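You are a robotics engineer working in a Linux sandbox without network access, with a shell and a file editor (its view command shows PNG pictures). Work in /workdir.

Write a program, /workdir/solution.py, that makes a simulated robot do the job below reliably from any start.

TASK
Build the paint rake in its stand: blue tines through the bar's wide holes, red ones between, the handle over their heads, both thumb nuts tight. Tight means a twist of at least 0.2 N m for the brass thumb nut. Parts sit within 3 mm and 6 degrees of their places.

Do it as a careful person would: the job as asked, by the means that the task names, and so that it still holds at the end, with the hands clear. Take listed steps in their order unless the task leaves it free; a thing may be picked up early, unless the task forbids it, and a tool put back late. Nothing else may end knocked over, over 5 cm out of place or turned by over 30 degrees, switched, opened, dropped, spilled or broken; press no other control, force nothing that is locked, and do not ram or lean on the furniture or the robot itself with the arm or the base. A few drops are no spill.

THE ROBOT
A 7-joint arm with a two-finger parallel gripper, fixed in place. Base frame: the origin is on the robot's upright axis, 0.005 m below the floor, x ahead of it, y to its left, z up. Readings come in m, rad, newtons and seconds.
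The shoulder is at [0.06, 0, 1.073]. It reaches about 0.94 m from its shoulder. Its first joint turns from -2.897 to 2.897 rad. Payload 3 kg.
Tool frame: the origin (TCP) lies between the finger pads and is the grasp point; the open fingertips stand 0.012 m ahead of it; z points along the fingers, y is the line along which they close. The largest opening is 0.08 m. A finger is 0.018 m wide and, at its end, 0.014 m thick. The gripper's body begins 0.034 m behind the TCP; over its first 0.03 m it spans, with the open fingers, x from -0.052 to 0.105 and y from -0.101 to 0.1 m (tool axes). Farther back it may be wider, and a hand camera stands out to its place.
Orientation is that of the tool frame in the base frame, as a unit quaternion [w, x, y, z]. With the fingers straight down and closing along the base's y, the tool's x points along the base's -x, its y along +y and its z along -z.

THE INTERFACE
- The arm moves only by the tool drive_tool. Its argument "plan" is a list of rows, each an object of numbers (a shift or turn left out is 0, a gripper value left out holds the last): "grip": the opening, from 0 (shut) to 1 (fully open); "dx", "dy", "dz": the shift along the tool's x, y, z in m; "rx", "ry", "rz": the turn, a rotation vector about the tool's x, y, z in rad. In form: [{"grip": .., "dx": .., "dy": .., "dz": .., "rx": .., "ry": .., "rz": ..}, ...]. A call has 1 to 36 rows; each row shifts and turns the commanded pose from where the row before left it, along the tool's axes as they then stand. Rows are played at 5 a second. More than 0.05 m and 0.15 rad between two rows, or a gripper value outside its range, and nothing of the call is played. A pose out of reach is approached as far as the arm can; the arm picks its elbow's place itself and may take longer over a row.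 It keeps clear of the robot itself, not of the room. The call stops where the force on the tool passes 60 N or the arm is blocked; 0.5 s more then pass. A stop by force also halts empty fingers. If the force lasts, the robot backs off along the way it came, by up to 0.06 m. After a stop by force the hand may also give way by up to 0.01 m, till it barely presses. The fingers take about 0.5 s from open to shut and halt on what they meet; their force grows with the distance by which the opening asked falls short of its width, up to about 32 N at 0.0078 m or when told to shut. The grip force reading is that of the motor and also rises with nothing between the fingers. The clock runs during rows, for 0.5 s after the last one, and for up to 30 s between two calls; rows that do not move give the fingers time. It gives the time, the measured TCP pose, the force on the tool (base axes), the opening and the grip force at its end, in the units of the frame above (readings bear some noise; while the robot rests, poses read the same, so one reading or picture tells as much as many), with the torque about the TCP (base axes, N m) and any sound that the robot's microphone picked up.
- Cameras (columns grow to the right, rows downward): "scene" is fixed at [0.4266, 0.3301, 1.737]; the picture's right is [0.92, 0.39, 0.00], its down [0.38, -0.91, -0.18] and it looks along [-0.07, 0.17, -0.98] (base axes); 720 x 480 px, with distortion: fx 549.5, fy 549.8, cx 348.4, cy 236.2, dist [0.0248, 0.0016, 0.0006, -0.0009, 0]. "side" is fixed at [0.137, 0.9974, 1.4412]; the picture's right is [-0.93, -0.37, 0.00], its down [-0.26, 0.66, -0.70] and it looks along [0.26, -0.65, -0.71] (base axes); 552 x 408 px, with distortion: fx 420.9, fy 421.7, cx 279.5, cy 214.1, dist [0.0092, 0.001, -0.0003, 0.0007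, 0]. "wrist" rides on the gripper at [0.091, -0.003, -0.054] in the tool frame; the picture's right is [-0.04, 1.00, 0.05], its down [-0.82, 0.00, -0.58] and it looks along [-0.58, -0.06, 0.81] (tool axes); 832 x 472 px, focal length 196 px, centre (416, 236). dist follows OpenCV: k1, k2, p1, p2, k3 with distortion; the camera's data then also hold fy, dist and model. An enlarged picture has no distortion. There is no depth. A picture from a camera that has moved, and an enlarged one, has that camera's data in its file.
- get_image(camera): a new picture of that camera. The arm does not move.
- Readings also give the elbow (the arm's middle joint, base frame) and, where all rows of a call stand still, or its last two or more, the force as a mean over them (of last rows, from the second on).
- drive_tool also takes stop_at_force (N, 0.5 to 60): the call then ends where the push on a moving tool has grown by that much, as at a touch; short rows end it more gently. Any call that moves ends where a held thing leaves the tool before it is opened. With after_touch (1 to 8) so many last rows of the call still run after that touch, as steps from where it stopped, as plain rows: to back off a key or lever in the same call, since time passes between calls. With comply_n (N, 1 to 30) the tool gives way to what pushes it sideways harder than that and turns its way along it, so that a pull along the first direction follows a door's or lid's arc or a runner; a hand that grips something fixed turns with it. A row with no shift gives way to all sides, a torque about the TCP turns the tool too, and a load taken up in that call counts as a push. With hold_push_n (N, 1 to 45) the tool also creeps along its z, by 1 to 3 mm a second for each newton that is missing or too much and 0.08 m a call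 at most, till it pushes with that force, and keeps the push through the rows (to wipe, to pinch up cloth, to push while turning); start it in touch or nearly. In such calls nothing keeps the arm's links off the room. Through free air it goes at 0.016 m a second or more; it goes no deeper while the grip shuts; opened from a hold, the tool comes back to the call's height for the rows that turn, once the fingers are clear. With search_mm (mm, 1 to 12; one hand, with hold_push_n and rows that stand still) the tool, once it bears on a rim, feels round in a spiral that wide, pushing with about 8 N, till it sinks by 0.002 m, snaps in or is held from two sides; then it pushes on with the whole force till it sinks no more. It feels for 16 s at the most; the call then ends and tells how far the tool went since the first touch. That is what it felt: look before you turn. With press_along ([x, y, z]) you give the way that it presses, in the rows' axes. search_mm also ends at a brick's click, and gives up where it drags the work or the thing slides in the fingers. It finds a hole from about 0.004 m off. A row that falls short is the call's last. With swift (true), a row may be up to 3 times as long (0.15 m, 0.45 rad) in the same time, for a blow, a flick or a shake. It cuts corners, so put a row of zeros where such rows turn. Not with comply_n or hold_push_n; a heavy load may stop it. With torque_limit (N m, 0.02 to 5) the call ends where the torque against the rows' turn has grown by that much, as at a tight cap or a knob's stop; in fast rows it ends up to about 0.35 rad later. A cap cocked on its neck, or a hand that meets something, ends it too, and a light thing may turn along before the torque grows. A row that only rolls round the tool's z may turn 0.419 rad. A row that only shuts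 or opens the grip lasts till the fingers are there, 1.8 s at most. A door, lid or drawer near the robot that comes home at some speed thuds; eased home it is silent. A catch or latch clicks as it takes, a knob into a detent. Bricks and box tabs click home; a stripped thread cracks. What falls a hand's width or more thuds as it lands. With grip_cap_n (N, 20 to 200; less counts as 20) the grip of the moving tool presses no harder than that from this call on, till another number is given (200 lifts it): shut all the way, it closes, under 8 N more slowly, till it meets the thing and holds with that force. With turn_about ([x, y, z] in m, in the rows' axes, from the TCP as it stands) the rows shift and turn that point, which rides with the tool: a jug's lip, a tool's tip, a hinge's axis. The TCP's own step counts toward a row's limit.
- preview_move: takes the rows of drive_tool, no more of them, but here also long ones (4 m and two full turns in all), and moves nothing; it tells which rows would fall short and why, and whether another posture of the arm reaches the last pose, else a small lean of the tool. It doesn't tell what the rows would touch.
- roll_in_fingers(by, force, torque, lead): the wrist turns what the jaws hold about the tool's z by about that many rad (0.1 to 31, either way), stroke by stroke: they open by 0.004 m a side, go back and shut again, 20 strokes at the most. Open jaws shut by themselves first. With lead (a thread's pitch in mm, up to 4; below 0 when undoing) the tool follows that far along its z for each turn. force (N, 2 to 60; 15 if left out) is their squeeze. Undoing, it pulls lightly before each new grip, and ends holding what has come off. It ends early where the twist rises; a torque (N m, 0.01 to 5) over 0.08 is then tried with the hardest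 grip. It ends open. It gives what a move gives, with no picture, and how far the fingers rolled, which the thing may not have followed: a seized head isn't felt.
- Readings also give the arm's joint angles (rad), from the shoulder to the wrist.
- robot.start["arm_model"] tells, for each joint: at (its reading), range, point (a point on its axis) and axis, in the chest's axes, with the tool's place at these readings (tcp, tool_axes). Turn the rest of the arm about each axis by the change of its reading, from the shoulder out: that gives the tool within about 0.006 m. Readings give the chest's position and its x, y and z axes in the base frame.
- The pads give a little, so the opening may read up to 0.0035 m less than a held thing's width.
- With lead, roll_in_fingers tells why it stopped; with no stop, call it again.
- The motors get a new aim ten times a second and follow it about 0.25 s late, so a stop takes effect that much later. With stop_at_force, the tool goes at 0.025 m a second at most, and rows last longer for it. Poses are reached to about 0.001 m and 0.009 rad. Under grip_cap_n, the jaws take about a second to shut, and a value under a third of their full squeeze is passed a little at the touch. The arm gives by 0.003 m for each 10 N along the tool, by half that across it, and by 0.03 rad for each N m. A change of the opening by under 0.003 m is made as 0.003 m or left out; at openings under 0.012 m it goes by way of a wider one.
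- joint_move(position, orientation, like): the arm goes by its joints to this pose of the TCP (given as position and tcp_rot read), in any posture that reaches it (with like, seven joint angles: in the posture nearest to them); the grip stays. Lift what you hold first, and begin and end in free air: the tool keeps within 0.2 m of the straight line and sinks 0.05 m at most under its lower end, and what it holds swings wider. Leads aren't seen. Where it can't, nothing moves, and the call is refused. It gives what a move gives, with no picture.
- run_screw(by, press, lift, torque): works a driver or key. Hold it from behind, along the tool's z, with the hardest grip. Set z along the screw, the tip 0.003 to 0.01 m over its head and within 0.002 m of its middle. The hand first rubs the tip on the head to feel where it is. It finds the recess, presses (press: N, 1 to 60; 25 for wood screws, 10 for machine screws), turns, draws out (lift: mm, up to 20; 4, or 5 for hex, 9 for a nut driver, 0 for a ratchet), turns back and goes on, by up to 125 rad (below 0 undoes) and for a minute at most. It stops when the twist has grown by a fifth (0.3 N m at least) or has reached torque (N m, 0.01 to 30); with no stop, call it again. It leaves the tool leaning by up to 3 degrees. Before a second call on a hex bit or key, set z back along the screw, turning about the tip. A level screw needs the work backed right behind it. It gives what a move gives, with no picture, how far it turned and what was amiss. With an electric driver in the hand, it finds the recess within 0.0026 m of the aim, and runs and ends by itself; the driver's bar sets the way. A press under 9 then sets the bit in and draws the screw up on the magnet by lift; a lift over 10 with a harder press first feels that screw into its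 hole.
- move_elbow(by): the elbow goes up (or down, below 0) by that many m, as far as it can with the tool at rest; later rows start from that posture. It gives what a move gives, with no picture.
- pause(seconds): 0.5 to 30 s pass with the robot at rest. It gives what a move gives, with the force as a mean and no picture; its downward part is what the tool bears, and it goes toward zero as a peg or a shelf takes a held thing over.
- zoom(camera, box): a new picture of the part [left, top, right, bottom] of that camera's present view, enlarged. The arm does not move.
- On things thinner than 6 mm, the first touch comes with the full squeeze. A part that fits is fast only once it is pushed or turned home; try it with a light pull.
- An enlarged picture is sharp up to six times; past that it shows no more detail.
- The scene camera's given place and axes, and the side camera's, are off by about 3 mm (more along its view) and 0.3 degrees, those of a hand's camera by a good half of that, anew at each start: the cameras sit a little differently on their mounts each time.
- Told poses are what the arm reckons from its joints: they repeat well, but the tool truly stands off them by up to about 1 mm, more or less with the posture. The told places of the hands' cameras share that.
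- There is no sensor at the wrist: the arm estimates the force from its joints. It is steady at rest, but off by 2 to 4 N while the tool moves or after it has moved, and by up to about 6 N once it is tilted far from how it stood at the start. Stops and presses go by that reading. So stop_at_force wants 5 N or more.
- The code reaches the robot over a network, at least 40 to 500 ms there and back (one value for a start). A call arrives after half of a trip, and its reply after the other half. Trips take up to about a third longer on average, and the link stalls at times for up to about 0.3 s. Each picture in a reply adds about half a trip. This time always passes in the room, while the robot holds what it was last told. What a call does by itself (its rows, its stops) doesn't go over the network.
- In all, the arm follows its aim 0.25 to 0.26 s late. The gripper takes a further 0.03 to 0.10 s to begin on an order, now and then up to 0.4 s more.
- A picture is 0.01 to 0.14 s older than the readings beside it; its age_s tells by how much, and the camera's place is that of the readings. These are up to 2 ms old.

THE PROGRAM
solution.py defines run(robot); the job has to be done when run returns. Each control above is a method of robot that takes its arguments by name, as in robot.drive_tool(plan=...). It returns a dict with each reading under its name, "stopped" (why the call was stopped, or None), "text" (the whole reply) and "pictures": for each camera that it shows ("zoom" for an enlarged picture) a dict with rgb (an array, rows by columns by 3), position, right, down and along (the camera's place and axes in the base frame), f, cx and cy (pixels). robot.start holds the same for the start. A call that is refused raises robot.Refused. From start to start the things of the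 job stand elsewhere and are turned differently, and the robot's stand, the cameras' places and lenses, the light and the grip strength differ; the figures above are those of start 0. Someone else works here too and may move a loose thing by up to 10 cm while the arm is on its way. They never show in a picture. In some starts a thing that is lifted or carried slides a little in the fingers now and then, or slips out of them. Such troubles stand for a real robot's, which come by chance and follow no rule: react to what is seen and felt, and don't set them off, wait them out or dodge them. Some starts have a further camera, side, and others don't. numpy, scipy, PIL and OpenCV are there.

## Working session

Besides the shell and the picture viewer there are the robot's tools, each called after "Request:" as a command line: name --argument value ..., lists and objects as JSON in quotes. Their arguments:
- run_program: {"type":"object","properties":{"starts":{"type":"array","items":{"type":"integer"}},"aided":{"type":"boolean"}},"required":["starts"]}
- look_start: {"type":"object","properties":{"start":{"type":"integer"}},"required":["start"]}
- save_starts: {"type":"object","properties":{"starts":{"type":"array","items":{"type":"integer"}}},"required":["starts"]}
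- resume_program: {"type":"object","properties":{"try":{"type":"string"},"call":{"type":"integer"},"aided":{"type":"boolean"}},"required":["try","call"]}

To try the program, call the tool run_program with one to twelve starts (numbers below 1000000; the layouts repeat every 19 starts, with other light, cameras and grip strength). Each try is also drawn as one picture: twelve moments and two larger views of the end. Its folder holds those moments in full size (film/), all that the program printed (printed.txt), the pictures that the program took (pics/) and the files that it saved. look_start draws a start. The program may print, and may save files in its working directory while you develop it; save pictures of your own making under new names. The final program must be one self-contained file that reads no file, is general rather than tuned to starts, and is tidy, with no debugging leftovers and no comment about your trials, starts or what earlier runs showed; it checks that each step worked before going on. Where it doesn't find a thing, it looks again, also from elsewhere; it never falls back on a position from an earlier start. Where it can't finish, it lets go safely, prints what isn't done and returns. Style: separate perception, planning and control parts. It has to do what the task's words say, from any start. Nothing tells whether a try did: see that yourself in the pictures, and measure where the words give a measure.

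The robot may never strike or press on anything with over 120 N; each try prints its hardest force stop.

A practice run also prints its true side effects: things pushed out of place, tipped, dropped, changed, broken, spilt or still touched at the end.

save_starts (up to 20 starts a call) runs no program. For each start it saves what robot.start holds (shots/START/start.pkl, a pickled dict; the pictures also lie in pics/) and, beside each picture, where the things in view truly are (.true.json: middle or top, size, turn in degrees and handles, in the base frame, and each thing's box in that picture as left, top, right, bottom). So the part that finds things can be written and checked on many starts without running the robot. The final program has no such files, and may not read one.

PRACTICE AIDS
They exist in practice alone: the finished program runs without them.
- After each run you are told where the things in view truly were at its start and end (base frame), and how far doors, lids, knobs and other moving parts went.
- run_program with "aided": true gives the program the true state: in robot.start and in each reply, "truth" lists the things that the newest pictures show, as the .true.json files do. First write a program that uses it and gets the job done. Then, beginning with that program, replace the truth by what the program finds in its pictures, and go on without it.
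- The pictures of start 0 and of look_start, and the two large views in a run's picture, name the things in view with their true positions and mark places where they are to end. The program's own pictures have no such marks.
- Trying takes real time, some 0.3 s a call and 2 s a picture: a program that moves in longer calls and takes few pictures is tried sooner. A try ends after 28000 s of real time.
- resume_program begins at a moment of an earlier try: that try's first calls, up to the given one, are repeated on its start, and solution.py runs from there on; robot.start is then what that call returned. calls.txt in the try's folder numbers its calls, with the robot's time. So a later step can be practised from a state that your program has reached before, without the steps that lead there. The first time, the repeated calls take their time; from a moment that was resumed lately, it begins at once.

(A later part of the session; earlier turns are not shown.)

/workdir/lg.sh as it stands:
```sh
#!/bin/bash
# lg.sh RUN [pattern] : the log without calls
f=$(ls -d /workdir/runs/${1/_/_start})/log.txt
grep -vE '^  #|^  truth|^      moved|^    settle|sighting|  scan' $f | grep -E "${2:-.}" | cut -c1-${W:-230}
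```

Request:
run_program --starts '[129,148,119,120,121,123,124,125,126,127,130,133]'

```text
start 129: the program ran to its end; ended at 804 s after 460 calls; force stops 0; side effects: none; picture: runs/035_start129/film.png
truly, at the start (base frame, m): grey rake stand middle [0.6, 0.527, 0.749], turned -14.0 degrees; rake bar middle [0.446, 0.485, 0.741], turned -33.0 degrees; broad blue tine middle [0.38, 0.667, 0.751], turned 47.0 degrees; fine red tine middle [0.351, 0.695, 0.751], turned 27.0 degrees; fine red tine middle [0.409, 0.638, 0.751], turned -63.0 degrees; fine red tine middle [0.411, 0.698, 0.751], turned -59.0 degrees; fine red tine middle [0.44, 0.67, 0.751], turned 15.0 degrees; broad blue tine middle [0.382, 0.727, 0.751], turned -121.0 degrees; rake handle middle [0.731, 0.285, 0.738], turned -29.0 degrees; brass thumb nut middle [0.794, 0.453, 0.725], turned -9.0 degrees; brass thumb nut middle [0.826, 0.403, 0.725], turned -177.0 degrees
truly, at the end (base frame, m): grey rake stand middle [0.583, 0.511, 0.749], turned -16.0 degrees; rake bar middle [0.584, 0.511, 0.793], turned -16.0 degrees; broad blue tine middle [0.515, 0.531, 0.769], turned 39.0 degrees; fine red tine middle [0.57, 0.516, 0.769], turned -4.0 degrees; fine red tine middle [0.543, 0.524, 0.769], turned -94.0 degrees; fine red tine middle [0.625, 0.499, 0.768], turned -50.0 degrees; fine red tine middle [0.598, 0.507, 0.769], turned 22.0 degrees; broad blue tine middle [0.652, 0.491, 0.768], turned -123.0 degrees; rake handle middle [0.585, 0.512, 0.814], turned -17.0 degrees; brass thumb nut middle [0.487, 0.54, 0.809], turned 20.0 degrees; brass thumb nut middle [0.682, 0.482, 0.808], turned 25.0 degrees; white-tipped stir stick middle [0.765, 0.594, 0.784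], turned 156.0 degrees; rubber dabber middle [0.545, 0.664, 0.757], turned -73.0 degrees; white paint cup middle [0.78, 0.587, 0.765], turned -43.0 degrees; plastic paint spreader middle [0.628, 0.696, 0.726], turned -71.0 degrees; fork middle [0.544, 0.773, 0.731], turned -73.0 degrees
The nuts held twists of 0.50 and 0.42 N m.
The rake is built and both nuts are tight.

start 148: the program ran to its end; ended at 889 s after 476 calls; force stops 0; side effects: none; picture: runs/035_start148/film.png
truly, at the start (base frame, m): grey rake stand middle [0.6, 0.527, 0.749], turned -14.0 degrees; rake bar middle [0.446, 0.485, 0.741], turned -33.0 degrees; broad blue tine middle [0.38, 0.667, 0.751], turned 47.0 degrees; fine red tine middle [0.351, 0.695, 0.751], turned 27.0 degrees; fine red tine middle [0.409, 0.638, 0.751], turned -63.0 degrees; fine red tine middle [0.411, 0.698, 0.751], turned -59.0 degrees; fine red tine middle [0.44, 0.67, 0.751], turned 15.0 degrees; broad blue tine middle [0.382, 0.727, 0.751], turned -121.0 degrees; rake handle middle [0.731, 0.285, 0.738], turned -29.0 degrees; brass thumb nut middle [0.794, 0.453, 0.725], turned -9.0 degrees; brass thumb nut middle [0.826, 0.403, 0.725], turned -177.0 degrees
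truly, at the end (base frame, m): grey rake stand middle [0.581, 0.513, 0.749], turned -16.0 degrees; rake bar middle [0.582, 0.512, 0.793], turned -16.0 degrees; broad blue tine middle [0.513, 0.533, 0.769], turned 37.0 degrees; fine red tine middle [0.568, 0.516, 0.769], turned -4.0 degrees; fine red tine middle [0.54, 0.525, 0.769], turned -94.0 degrees; fine red tine middle [0.623, 0.501, 0.768], turned -49.0 degrees; fine red tine middle [0.595, 0.508, 0.769], turned 24.0 degrees; broad blue tine middle [0.65, 0.492, 0.768], turned -120.0 degrees; rake handle middle [0.582, 0.513, 0.814], turned -16.0 degrees; brass thumb nut middle [0.68, 0.484, 0.808], turned -169.0 degrees; brass thumb nut middle [0.484, 0.541, 0.809], turned -83.0 degrees; rubber dabber middle [0.545, 0.664, 0.757], turned -73.0 degrees; white-tipped stir stick middle [0.765, 0.594, 0.784], turned 156.0 degrees; white paint cup middle [0.78, 0.587, 0.765], turned -43.0 degrees; plastic paint spreader middle [0.628, 0.696, 0.726], turned -71.0 degrees; fork middle [0.544, 0.773, 0.731], turned -73.0 degrees
The nuts held twists of 0.40 and 0.35 N m.
The rake is built and both nuts are tight.

start 119: the program ran to its end; ended at 688 s after 411 calls; force stops 0; side effects: none; picture: runs/035_start119/film.png
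truly, at the start (base frame, m): grey rake stand middle [0.48, 0.446, 0.887], turned -40.0 degrees; rake bar middle [0.311, 0.455, 0.878], turned -36.0 degrees; broad blue tine middle [0.31, 0.618, 0.889], turned -84.0 degrees; fine red tine middle [0.277, 0.639, 0.889], turned -28.0 degrees; fine red tine middle [0.343, 0.597, 0.889], turned -67.0 degrees; fine red tine middle [0.333, 0.654, 0.889], turned 125.0 degrees; fine red tine middle [0.366, 0.633, 0.889], turned -167.0 degrees; broad blue tine middle [0.3, 0.675, 0.889], turned 71.0 degrees; rake handle middle [0.541, 0.295, 0.874], turned -37.0 degrees; brass thumb nut middle [0.678, 0.351, 0.86], turned -25.0 degrees; brass thumb nut middle [0.619, 0.328, 0.86], turned 3.0 degrees
truly, at the end (base frame, m): grey rake stand middle [0.48, 0.446, 0.887], turned -40.0 degrees; rake bar middle [0.48, 0.445, 0.937], turned -41.0 degrees; broad blue tine middle [0.428, 0.489, 0.909], turned -52.0 degrees; fine red tine middle [0.469, 0.454, 0.909], turned 32.0 degrees; fine red tine middle [0.449, 0.472, 0.909], turned -17.0 degrees; fine red tine middle [0.511, 0.419, 0.909], turned 125.0 degrees; fine red tine middle [0.49, 0.437, 0.909], turned -167.0 degrees; broad blue tine middle [0.531, 0.401, 0.909], turned 71.0 degrees; rake handle middle [0.48, 0.445, 0.961], turned -41.0 degrees; brass thumb nut middle [0.406, 0.509, 0.956], turned 4.0 degrees; brass thumb nut middle [0.554, 0.382, 0.956], turned -55.0 degrees; white-tipped stir stick middle [0.666, 0.547, 0.919], turned 112.0 degrees; white paint cup middle [0.672, 0.53, 0.899], turned -88.0 degrees; rubber dabber middle [0.515, 0.654, 0.902], turned -65.0 degrees; tine block middle [0.322, 0.636, 0.879], turned -32.0 degrees; plastic paint spreader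 middle [0.591, 0.696, 0.861], turned -63.0 degrees
The nuts held twists of 0.46 and 0.35 N m.
The rake is built and both nuts are tight.

start 120: the program ran to its end; ended at 656 s after 434 calls; force stops 0; side effects: none; picture: runs/035_start120/film.png
truly, at the start (base frame, m): grey rake stand middle [0.484, 0.583, 0.853], turned -35.0 degrees; rake bar middle [0.392, 0.496, 0.844], turned -48.0 degrees; broad blue tine middle [0.247, 0.665, 0.855], turned 100.0 degrees; fine red tine middle [0.225, 0.699, 0.855], turned -11.0 degrees; fine red tine middle [0.268, 0.63, 0.855], turned 125.0 degrees; fine red tine middle [0.285, 0.689, 0.855], turned -31.0 degrees; fine red tine middle [0.307, 0.654, 0.855], turned 56.0 degrees; broad blue tine middle [0.263, 0.723, 0.855], turned 122.0 degrees; rake handle middle [0.632, 0.295, 0.839], turned -46.0 degrees; brass thumb nut middle [0.671, 0.483, 0.825], turned -155.0 degrees; brass thumb nut middle [0.595, 0.41, 0.825], turned 134.0 degrees
truly, at the end (base frame, m): grey rake stand middle [0.484, 0.583, 0.853], turned -35.0 degrees; rake bar middle [0.484, 0.583, 0.905], turned -35.0 degrees; broad blue tine middle [0.425, 0.625, 0.876], turned 80.0 degrees; fine red tine middle [0.495, 0.575, 0.876], turned -43.0 degrees; fine red tine middle [0.449, 0.608, 0.876], turned 64.0 degrees; fine red tine middle [0.518, 0.559, 0.876], turned -23.0 degrees; fine red tine middle [0.472, 0.592, 0.876], turned 56.0 degrees; broad blue tine middle [0.542, 0.542, 0.876], turned 92.0 degrees; rake handle middle [0.484, 0.584, 0.929], turned -35.0 degrees; brass thumb nut middle [0.4, 0.643, 0.924], turned 41.0 degrees; brass thumb nut middle [0.567, 0.524, 0.923], turned -163.0 degrees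; rubber dabber middle [0.568, 0.748, 0.862], turned -21.0 degrees; white-tipped stir stick middle [0.701, 0.645, 0.884], turned 125.0 degrees; white paint cup middle [0.711, 0.631, 0.864], turned -75.0 degrees; teaspoon middle [0.459, 0.781, 0.829], turned -17.0 degrees; fork middle [0.489, 0.809, 0.832], turned -21.0 degrees
The nuts held twists of 0.44 and 0.39 N m.
The rake is built and both nuts are tight.

start 121: the program ran to its end; ended at 647 s after 404 calls; force stops 0; side effects: none; picture: runs/035_start121/film.png
truly, at the start (base frame, m): grey rake stand middle [0.483, 0.457, 0.83], turned -41.0 degrees; rake bar middle [0.44, 0.333, 0.822], turned -50.0 degrees; broad blue tine middle [0.292, 0.595, 0.832], turned -162.0 degrees; fine red tine middle [0.272, 0.632, 0.832], turned -160.0 degrees; fine red tine middle [0.312, 0.558, 0.832], turned -96.0 degrees; fine red tine middle [0.332, 0.617, 0.832], turned 64.0 degrees; fine red tine middle [0.352, 0.58, 0.832], turned 41.0 degrees; broad blue tine middle [0.312, 0.654, 0.832], turned -64.0 degrees; rake handle middle [0.668, 0.153, 0.818], turned -45.0 degrees; brass thumb nut middle [0.688, 0.382, 0.804], turned -98.0 degrees; brass thumb nut middle [0.669, 0.26, 0.804], turned -107.0 degrees; tine block middle [0.312, 0.606, 0.823], turned -62.0 degrees
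truly, at the end (base frame, m): grey rake stand middle [0.483, 0.457, 0.83], turned -41.0 degrees; rake bar middle [0.483, 0.457, 0.88], turned -42.0 degrees; broad blue tine middle [0.428, 0.506, 0.852], turned 172.0 degrees; fine red tine middle [0.494, 0.448, 0.852], turned 159.0 degrees; fine red tine middle [0.45, 0.486, 0.852], turned -146.0 degrees; fine red tine middle [0.516, 0.428, 0.852], turned 58.0 degrees; fine red tine middle [0.472, 0.467, 0.852], turned 81.0 degrees; broad blue tine middle [0.537, 0.409, 0.852], turned -69.0 degrees; rake handle middle [0.483, 0.458, 0.903], turned -42.0 degrees; brass thumb nut middle [0.561, 0.388, 0.897], turned -173.0 degrees; brass thumb nut middle [0.405, 0.527, 0.898], turned -42.0 degrees; rubber dabber middle [0.543, 0.603, 0.84], turned -55.0 degrees; tine block middle [0.312, 0.606, 0.823], turned -62.0 degrees; teaspoon middle [0.459, 0.708, 0.808], turned -51.0 degrees; plastic paint spreader middle [0.617, 0.663, 0.805], turned -53.0 degrees; fork middle [0.504, 0.714, 0.811], turned -55.0 degrees
The nuts held twists of 0.68 and 0.40 N m.
The rake is built and both nuts are tight.

start 123: the program ran to its end; ended at 710 s after 452 calls; force stops 0; side effects: none; picture: runs/035_start123/film.png
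truly, at the start (base frame, m): grey rake stand middle [0.376, 0.548, 0.789], turned 129.0 degrees; rake bar middle [0.213, 0.505, 0.781], turned -30.0 degrees; broad blue tine middle [0.139, 0.71, 0.791], turned -39.0 degrees; fine red tine middle [0.113, 0.745, 0.791], turned 41.0 degrees; fine red tine middle [0.165, 0.674, 0.791], turned -84.0 degrees; fine red tine middle [0.178, 0.738, 0.791], turned 155.0 degrees; fine red tine middle [0.204, 0.703, 0.791], turned -60.0 degrees; broad blue tine middle [0.152, 0.774, 0.791], turned 83.0 degrees; rake handle middle [0.591, 0.282, 0.777], turned -21.0 degrees; brass thumb nut middle [0.567, 0.419, 0.764], turned 64.0 degrees; brass thumb nut middle [0.624, 0.385, 0.764], turned 12.0 degrees; tine block middle [0.158, 0.724, 0.782], turned -54.0 degrees; rubber dabber middle [0.378, 0.761, 0.798], turned -41.0 degrees
truly, at the end (base frame, m): grey rake stand middle [0.375, 0.548, 0.789], turned 129.0 degrees; rake bar middle [0.375, 0.549, 0.836], turned -51.0 degrees; broad blue tine middle [0.327, 0.609, 0.81], turned -80.0 degrees; fine red tine middle [0.385, 0.536, 0.81], turned -11.0 degrees; fine red tine middle [0.346, 0.585, 0.81], turned -132.0 degrees; fine red tine middle [0.403, 0.512, 0.81], turned 153.0 degrees; fine red tine middle [0.365, 0.561, 0.81], turned -49.0 degrees; broad blue tine middle [0.422, 0.488, 0.81], turned 83.0 degrees; rake handle middle [0.375, 0.549, 0.858], turned -52.0 degrees; brass thumb nut middle [0.443, 0.463, 0.852], turned 18.0 degrees; brass thumb nut middle [0.306, 0.635, 0.853], turned 59.0 degrees; white-tipped stir stick middle [0.549, 0.65, 0.83], turned 146.0 degrees; white paint cup middle [0.566, 0.639, 0.809], turned -54.0 degrees; rubber dabber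 middle [0.378, 0.761, 0.798], turned -41.0 degrees; plastic paint spreader middle [0.43, 0.832, 0.764], turned -39.0 degrees; tine block middle [0.158, 0.725, 0.782], turned -54.0 degrees
The nuts held twists of 0.53 and 0.61 N m.
The rake is built and both nuts are tight.

start 124: the program ran to its end; ended at 635 s after 422 calls; force stops 0; side effects: none; picture: runs/035_start124/film.png
truly, at the start (base frame, m): grey rake stand middle [0.417, 0.479, 0.913], turned -38.0 degrees; rake bar middle [0.374, 0.354, 0.904], turned -30.0 degrees; broad blue tine middle [0.146, 0.556, 0.915], turned -172.0 degrees; fine red tine middle [0.102, 0.556, 0.915], turned 48.0 degrees; fine red tine middle [0.19, 0.556, 0.915], turned -104.0 degrees; fine red tine middle [0.146, 0.604, 0.915], turned 140.0 degrees; fine red tine middle [0.19, 0.604, 0.915], turned 114.0 degrees; broad blue tine middle [0.102, 0.604, 0.915], turned 4.0 degrees; rake handle middle [0.639, 0.229, 0.9], turned -31.0 degrees; brass thumb nut middle [0.577, 0.402, 0.886], turned -42.0 degrees; brass thumb nut middle [0.651, 0.385, 0.886], turned 38.0 degrees; tine block middle [0.146, 0.58, 0.905], turned 0.0 degrees
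truly, at the end (base frame, m): grey rake stand middle [0.417, 0.479, 0.913], turned -38.0 degrees; rake bar middle [0.417, 0.479, 0.964], turned -38.0 degrees; broad blue tine middle [0.357, 0.526, 0.935], turned -173.0 degrees; fine red tine middle [0.382, 0.507, 0.935], turned 58.0 degrees; fine red tine middle [0.405, 0.488, 0.935], turned -95.0 degrees; fine red tine middle [0.429, 0.468, 0.935], turned 100.0 degrees; fine red tine middle [0.453, 0.45, 0.935], turned 111.0 degrees; broad blue tine middle [0.478, 0.43, 0.935], turned 2.0 degrees; rake handle middle [0.418, 0.478, 0.987], turned -38.0 degrees; brass thumb nut middle [0.504, 0.411, 0.982], turned 69.0 degrees; brass thumb nut middle [0.331, 0.547, 0.982], turned 12.0 degrees; rubber dabber middle [0.408, 0.68, 0.926], turned -46.0 degrees; white-tipped stir stick middle [0.671, 0.518, 0.947], turned -147.0 degrees; white paint cup middle [0.687, 0.528, 0.927], turned 13.0 degrees; plastic paint spreader middle [0.472, 0.752, 0.887], turned -44.0 degrees; fork middle [0.345, 0.792, 0.893], turned -46.0 degrees
The nuts held twists of 0.39 and 0.42 N m.
The rake is built and both nuts are tight.

start 125: the program ran to its end; ended at 668 s after 440 calls; force stops 0; side effects: none; picture: runs/035_start125/film.png
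truly, at the start (base frame, m): grey rake stand middle [0.547, 0.351, 0.83], turned -42.0 degrees; rake bar middle [0.393, 0.306, 0.822], turned -62.0 degrees; broad blue tine middle [0.304, 0.491, 0.831], turned 0.0 degrees; fine red tine middle [0.283, 0.524, 0.831], turned -3.0 degrees; fine red tine middle [0.324, 0.457, 0.831], turned 19.0 degrees; fine red tine middle [0.34, 0.513, 0.831], turned 23.0 degrees; fine red tine middle [0.361, 0.48, 0.831], turned 1.0 degrees; broad blue tine middle [0.32, 0.547, 0.831], turned -8.0 degrees; rake handle middle [0.593, 0.081, 0.818], turned -44.0 degrees; brass thumb nut middle [0.497, 0.248, 0.806], turned -47.0 degrees; brass thumb nut middle [0.623, 0.151, 0.806], turned -79.0 degrees; tine block middle [0.322, 0.502, 0.823], turned -58.0 degrees; white-tipped stir stick middle [0.757, 0.299, 0.86], turned 149.0 degrees
truly, at the end (base frame, m): grey rake stand middle [0.547, 0.351, 0.83], turned -43.0 degrees; rake bar middle [0.547, 0.351, 0.874], turned -43.0 degrees; broad blue tine middle [0.496, 0.397, 0.849], turned -21.0 degrees; fine red tine middle [0.557, 0.341, 0.849], turned -44.0 degrees; fine red tine middle [0.516, 0.379, 0.849], turned -22.0 degrees; fine red tine middle [0.577, 0.322, 0.849], turned 23.0 degrees; fine red tine middle [0.537, 0.36, 0.849], turned 12.0 degrees; broad blue tine middle [0.597, 0.304, 0.849], turned -9.0 degrees; rake handle middle [0.547, 0.352, 0.895], turned -43.0 degrees; brass thumb nut middle [0.619, 0.284, 0.89], turned 178.0 degrees; brass thumb nut middle [0.475, 0.418, 0.89], turned -127.0 degrees; tall clear cup middle [0.753, 0.395, 0.857], turned -113.0 degrees; rubber dabber middle [0.539, 0.526, 0.842], turned -97.0 degrees; white-tipped stir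 stick middle [0.757, 0.299, 0.86], turned 149.0 degrees; plastic paint spreader middle [0.616, 0.522, 0.807], turned -95.0 degrees; white paint cup middle [0.771, 0.29, 0.842], turned -51.0 degrees
The nuts held twists of 0.50 and 0.41 N m.
The rake is built and both nuts are tight.

start 126: the program ran to its end; ended at 762 s after 513 calls; force stops 0; side effects: none; picture: runs/035_start126/film.png
truly, at the start (base frame, m): grey rake stand middle [0.499, 0.602, 0.817], turned -39.0 degrees; rake bar middle [0.484, 0.467, 0.809], turned -27.0 degrees; broad blue tine middle [0.277, 0.674, 0.819], turned -31.0 degrees; fine red tine middle [0.258, 0.705, 0.819], turned -27.0 degrees; fine red tine middle [0.296, 0.643, 0.819], turned 165.0 degrees; fine red tine middle [0.311, 0.695, 0.819], turned -171.0 degrees; fine red tine middle [0.33, 0.664, 0.819], turned -67.0 degrees; broad blue tine middle [0.292, 0.726, 0.819], turned 43.0 degrees; rake handle middle [0.729, 0.354, 0.805], turned -52.0 degrees; brass thumb nut middle [0.712, 0.529, 0.791], turned 7.0 degrees; brass thumb nut middle [0.789, 0.477, 0.791], turned -46.0 degrees; tine block middle [0.294, 0.685, 0.81], turned -58.0 degrees
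truly, at the end (base frame, m): grey rake stand middle [0.502, 0.599, 0.817], turned -39.0 degrees; rake bar middle [0.502, 0.599, 0.866], turned -39.0 degrees; broad blue tine middle [0.453, 0.638, 0.839], turned -50.0 degrees; fine red tine middle [0.513, 0.59, 0.839], turned -76.0 degrees; fine red tine middle [0.473, 0.622, 0.839], turned 106.0 degrees; fine red tine middle [0.533, 0.575, 0.839], turned -165.0 degrees; fine red tine middle [0.493, 0.606, 0.839], turned -55.0 degrees; broad blue tine middle [0.552, 0.559, 0.839], turned 36.0 degrees; rake handle middle [0.503, 0.599, 0.888], turned -39.0 degrees; brass thumb nut middle [0.573, 0.541, 0.883], turned 126.0 degrees; brass thumb nut middle [0.432, 0.656, 0.884], turned 171.0 degrees; rubber dabber middle [0.503, 0.812, 0.824], turned -34.0 degrees; white-tipped stir stick middle [0.756, 0.71, 0.844], turned 131.0 degrees; tine block middle [0.294, 0.685, 0.81], turned -58.0 degrees; white paint cup middle [0.767, 0.698, 0.827], turned -68.0 degrees; teaspoon middle [0.398, 0.873, 0.796], turned -30.0 degrees
The nuts held twists of 0.36 and 0.40 N m.
The rake is built and both nuts are tight.

start 127: the program ran to its end; ended at 709 s after 497 calls; force stops 0; side effects: none; picture: runs/035_start127/film.png
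truly, at the start (base frame, m): grey rake stand middle [0.345, 0.649, 0.716], turned -45.0 degrees; rake bar middle [0.278, 0.558, 0.709], turned -27.0 degrees; broad blue tine middle [0.123, 0.717, 0.717], turned -37.0 degrees; fine red tine middle [0.097, 0.742, 0.717], turned 85.0 degrees; fine red tine middle [0.148, 0.691, 0.717], turned -116.0 degrees; fine red tine middle [0.151, 0.745, 0.717], turned -32.0 degrees; fine red tine middle [0.176, 0.72, 0.717], turned 80.0 degrees; broad blue tine middle [0.125, 0.771, 0.717], turned -173.0 degrees; rake handle middle [0.498, 0.458, 0.705], turned -31.0 degrees; brass thumb nut middle [0.533, 0.601, 0.695], turned -49.0 degrees; brass thumb nut middle [0.481, 0.554, 0.695], turned -84.0 degrees; brush pot middle [0.748, 0.286, 0.743], turned 29.0 degrees
truly, at the end (base frame, m): grey rake stand middle [0.346, 0.649, 0.716], turned -45.0 degrees; rake bar middle [0.346, 0.649, 0.755], turned -46.0 degrees; broad blue tine middle [0.302, 0.693, 0.733], turned -34.0 degrees; fine red tine middle [0.355, 0.639, 0.733], turned 15.0 degrees; fine red tine middle [0.32, 0.676, 0.733], turned -47.0 degrees; fine red tine middle [0.373, 0.621, 0.733], turned -31.0 degrees; fine red tine middle [0.338, 0.658, 0.733], turned 80.0 degrees; broad blue tine middle [0.39, 0.604, 0.733], turned -170.0 degrees; rake handle middle [0.347, 0.649, 0.774], turned -46.0 degrees; brass thumb nut middle [0.409, 0.584, 0.769], turned -132.0 degrees; brass thumb nut middle [0.283, 0.713, 0.77], turned 63.0 degrees; white-tipped stir stick middle [0.519, 0.759, 0.756], turned -167.0 degrees; white paint cup middle [0.536, 0.763, 0.736], turned -7.0 degrees; rubber dabber middle [0.355, 0.861, 0.728], turned -33.0 degrees; tine block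 middle [0.136, 0.732, 0.71], turned -45.0 degrees; teaspoon middle [0.252, 0.919, 0.698], turned -29.0 degrees
tine 4 (red): the part does not lie as it was seen
The nuts held twists of 0.56 and 0.36 N m.
The rake is built and both nuts are tight.

start 130: the program ran to its end; ended at 726 s after 448 calls; force stops 0; side effects: none; picture: runs/035_start130/film.png
truly, at the start (base frame, m): grey rake stand middle [0.594, 0.247, 0.817], turned -66.0 degrees; rake bar middle [0.485, 0.236, 0.809], turned -63.0 degrees; broad blue tine middle [0.458, 0.507, 0.819], turned -70.0 degrees; fine red tine middle [0.432, 0.538, 0.819], turned 46.0 degrees; fine red tine middle [0.485, 0.475, 0.819], turned 20.0 degrees; fine red tine middle [0.493, 0.536, 0.819], turned -177.0 degrees; fine red tine middle [0.52, 0.504, 0.819], turned -43.0 degrees; broad blue tine middle [0.466, 0.567, 0.819], turned 139.0 degrees; rake handle middle [0.648, 0.008, 0.805], turned -55.0 degrees; brass thumb nut middle [0.74, 0.114, 0.792], turned -24.0 degrees; brass thumb nut middle [0.712, 0.212, 0.792], turned -66.0 degrees; tine block middle [0.476, 0.521, 0.81], turned -50.0 degrees
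truly, at the end (base frame, m): grey rake stand middle [0.594, 0.248, 0.817], turned -66.0 degrees; rake bar middle [0.594, 0.248, 0.864], turned -66.0 degrees; broad blue tine middle [0.565, 0.314, 0.838], turned -55.0 degrees; fine red tine middle [0.589, 0.26, 0.838], turned 79.0 degrees; fine red tine middle [0.577, 0.287, 0.838], turned 60.0 degrees; fine red tine middle [0.612, 0.208, 0.838], turned -176.0 degrees; fine red tine middle [0.6, 0.234, 0.838], turned -40.0 degrees; broad blue tine middle [0.624, 0.181, 0.838], turned 139.0 degrees; rake handle middle [0.595, 0.247, 0.886], turned -66.0 degrees; brass thumb nut middle [0.552, 0.342, 0.881], turned -54.0 degrees; brass thumb nut middle [0.636, 0.153, 0.881], turned -9.0 degrees; white-tipped stir stick middle [0.833, 0.349, 0.852], turned 97.0 degrees; white paint cup middle [0.835, 0.332, 0.832], turned -103.0 degrees; rubber dabber middle [0.716, 0.478, 0.829], turned -42.0 degrees; tine block middle [0.476, 0.521, 0.81], turned -50.0 degrees; teaspoon middle [0.612, 0.562, 0.796], turned -38.0 degrees
the handle: a move was cut short (stopped in row 4: the held thing left the tool; the commanded pose is now the measured one)
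the handle: a move was cut short (stopped in row 6: the held thing left the tool; the commanded pose is now the measured one)
The nuts held twists of 0.47 and 0.58 N m.
The rake is built and both nuts are tight.

start 133: the program ran to its end; ended at 682 s after 445 calls; force stops 0; side effects: none; picture: runs/035_start133/film.png
truly, at the start (base frame, m): grey rake stand middle [0.459, 0.591, 0.756], turned -28.0 degrees; rake bar middle [0.61, 0.335, 0.748], turned 145.0 degrees; broad blue tine middle [0.248, 0.681, 0.757], turned -91.0 degrees; fine red tine middle [0.224, 0.708, 0.757], turned 120.0 degrees; fine red tine middle [0.272, 0.655, 0.757], turned -164.0 degrees; fine red tine middle [0.277, 0.708, 0.757], turned 4.0 degrees; fine red tine middle [0.301, 0.682, 0.757], turned 27.0 degrees; broad blue tine middle [0.253, 0.735, 0.757], turned 152.0 degrees; rake handle middle [0.342, 0.478, 0.745], turned -34.0 degrees; brass thumb nut middle [0.67, 0.47, 0.733], turned -23.0 degrees; brass thumb nut middle [0.619, 0.545, 0.733], turned 6.0 degrees
truly, at the end (base frame, m): grey rake stand middle [0.459, 0.591, 0.756], turned -28.0 degrees; rake bar middle [0.46, 0.59, 0.799], turned 152.0 degrees; broad blue tine middle [0.405, 0.62, 0.775], turned -108.0 degrees; fine red tine middle [0.471, 0.584, 0.775], turned 73.0 degrees; fine red tine middle [0.427, 0.608, 0.775], turned 137.0 degrees; fine red tine middle [0.494, 0.572, 0.775], turned 31.0 degrees; fine red tine middle [0.449, 0.596, 0.775], turned 55.0 degrees; broad blue tine middle [0.516, 0.56, 0.775], turned 151.0 degrees; rake handle middle [0.46, 0.59, 0.819], turned -28.0 degrees; brass thumb nut middle [0.539, 0.547, 0.814], turned 25.0 degrees; brass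 thumb nut middle [0.381, 0.633, 0.814], turned 80.0 degrees; white-tipped stir stick middle [0.687, 0.638, 0.792], turned 179.0 degrees; rubber dabber middle [0.528, 0.783, 0.764], turned 2.0 degrees; teaspoon middle [0.402, 0.77, 0.736], turned 6.0 degrees; tall clear cup middle [0.65, 0.754, 0.775], turned -80.0 degrees; white paint cup middle [0.705, 0.637, 0.772], turned -21.0 degrees
The nuts held twists of 0.38 and 0.46 N m.
The rake is built and both nuts are tight.
```

View /workdir/runs/035_start148/film.png

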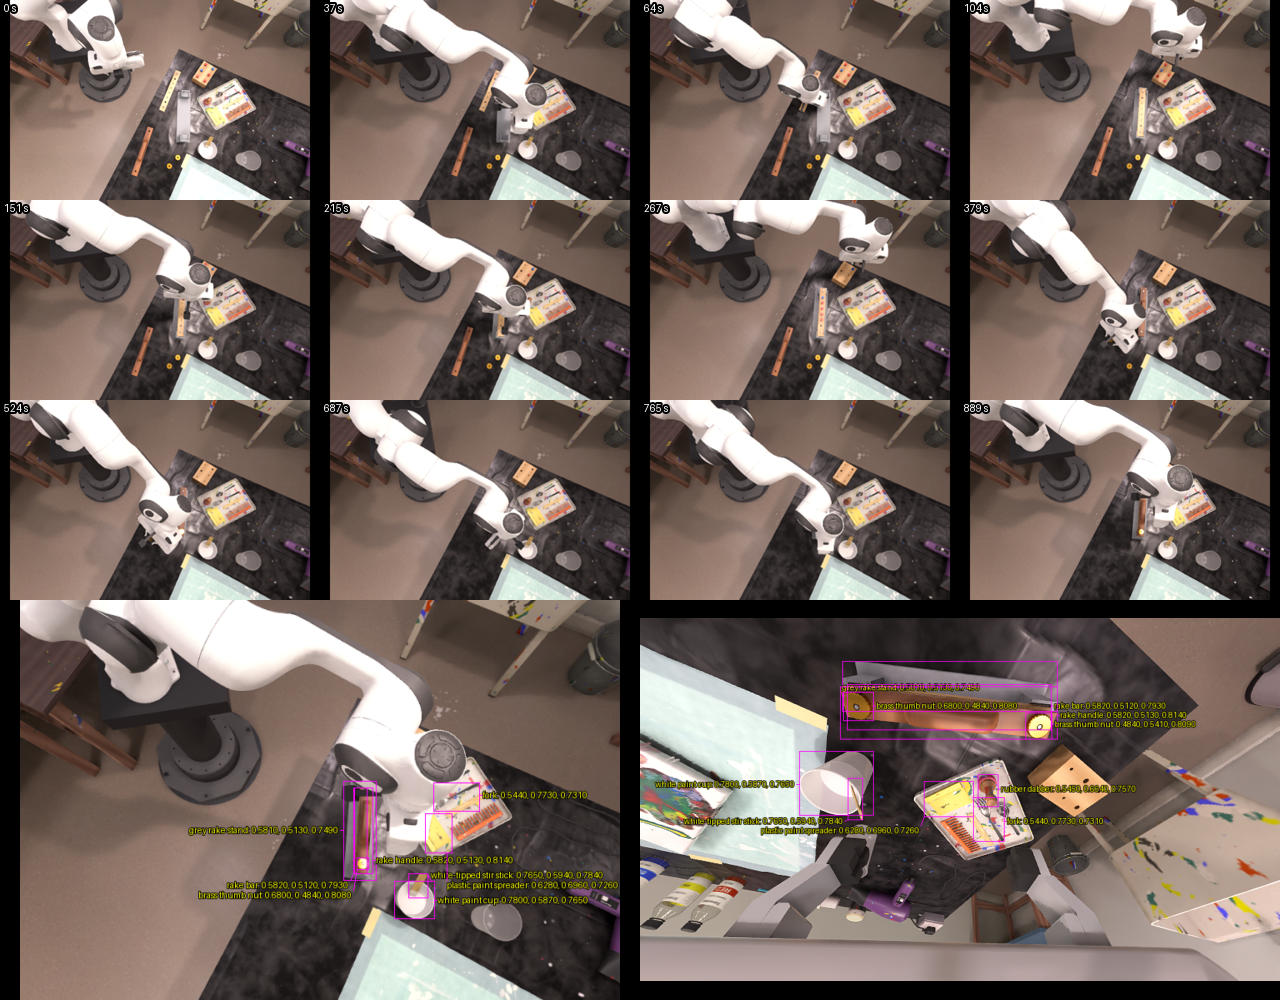

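```bash
cd /workdir && ls runs/035_start148 runs/035_start148/film | head -70; ls *.py *.sh; for s in 129 148 119 120 121 123 124 125 126 127 130 133; do echo == $s $(W=200 ./lg.sh 035_$s '^  down|off centre|^calibrated' | sed 's/calibrated.*sup/cal/' | tr '\n' ' '); done
```

```text
runs/035_start148:
calls.txt
film
film.png
log.txt
pics
printed.txt
rec.pkl
solution.py
state_103.txt
state_119.txt
state_138.txt
state_155.txt
state_177.txt
state_2.txt
state_245.txt
state_27.txt
state_324.txt
state_472.txt
state_49.txt
state_71.txt
state_87.txt

runs/035_start148/film:
00_0s.png
01_37s.png
02_64s.png
03_104s.png
04_151s.png
05_215s.png
06_267s.png
07_379s.png
08_524s.png
09_687s.png
10_765s.png
11_889s.png
build.sh
dump.py
lg.sh
mont.py
resume.py
show.py
solution.py
== 129 cal 0.89> [101.72 101.72 93.96] down [0.62 0.4 0.15] down [ 0.59 0.05 -0.09] off centre [-1.1 0.35 -0. ]
== 148 cal 0.84> [101.77 101.77 94.07] down [ 0.57 -0.38 0.14] down [0.62 0.17 0.8 ] off centre [-0.87 0.3 -0. ]
== 119 cal 0.85> [ 97.58 97.58 108. ] down [0.33 0.18 0.41] down [-0.33 0.25 -1.15] off centre [-0.2 0.51 -0. ]
== 120 cal 0.91> [102.51 102.51 110.68] down [ 0.05 -0.21 -0.15] down [ 0.42 0.06 -1.11] off centre [-0.88 0.82 -0. ] off centre [ 0.36 -0.11 -0. ]
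== 121 cal 0.88> [104.55 104.55 105.91] down [0.09 0.62 0.12] down [ 0.58 -0.16 -0.83] off centre [-0.02 0.23 -0. ]
== 123 cal 0.89> [110.01 110.01 100.37] down [ 0.53 0.74 -0.03] down [0.81 0.47 0.14] off centre [ 0.56 -0.62 -0. ]
== 124 cal 0.88> [109.85 109.85 108.85] down [ 0.71 0.19 -0.11] down [0.22 0.2 1.36] off centre [-0.63 0.6 -0. ]
== 125 cal 0.91> [98.92 98.92 94.89] down [ 0.39 0.24 -0. ] down [ 0.05 0.6 -0.74] off centre [-0.39 0.4 -0. ]
== 126 cal 0.89> [ 90.84 90.84 103.76] down [ 0.4 0.68 -0.19] down [ 0.28 0.09 -0.4 ] off centre [-0.74 0.79 -0. ]
== 127 cal 0.92> [90.28 90.28 84.63] down [0.41 0.06 4.36] down [-0.32 0.27 0.41] down [ 0.37 0.51 -0.03] off centre [-0.33 0.48 -0. ]
== 130 cal 0.89> [103.17 103.17 99.98] down [-0.11 0.31 0.07] down [ 0.36 -0.27 -0.25] off centre [-0.2 0.83 -0. ]
== 133 cal 0.93> [90.02 90.02 91.66] down [ 0.18 -0.1 0.01] down [ 0.52 -0.09 -0.69] off centre [-0.73 0.49 -0. ]
```

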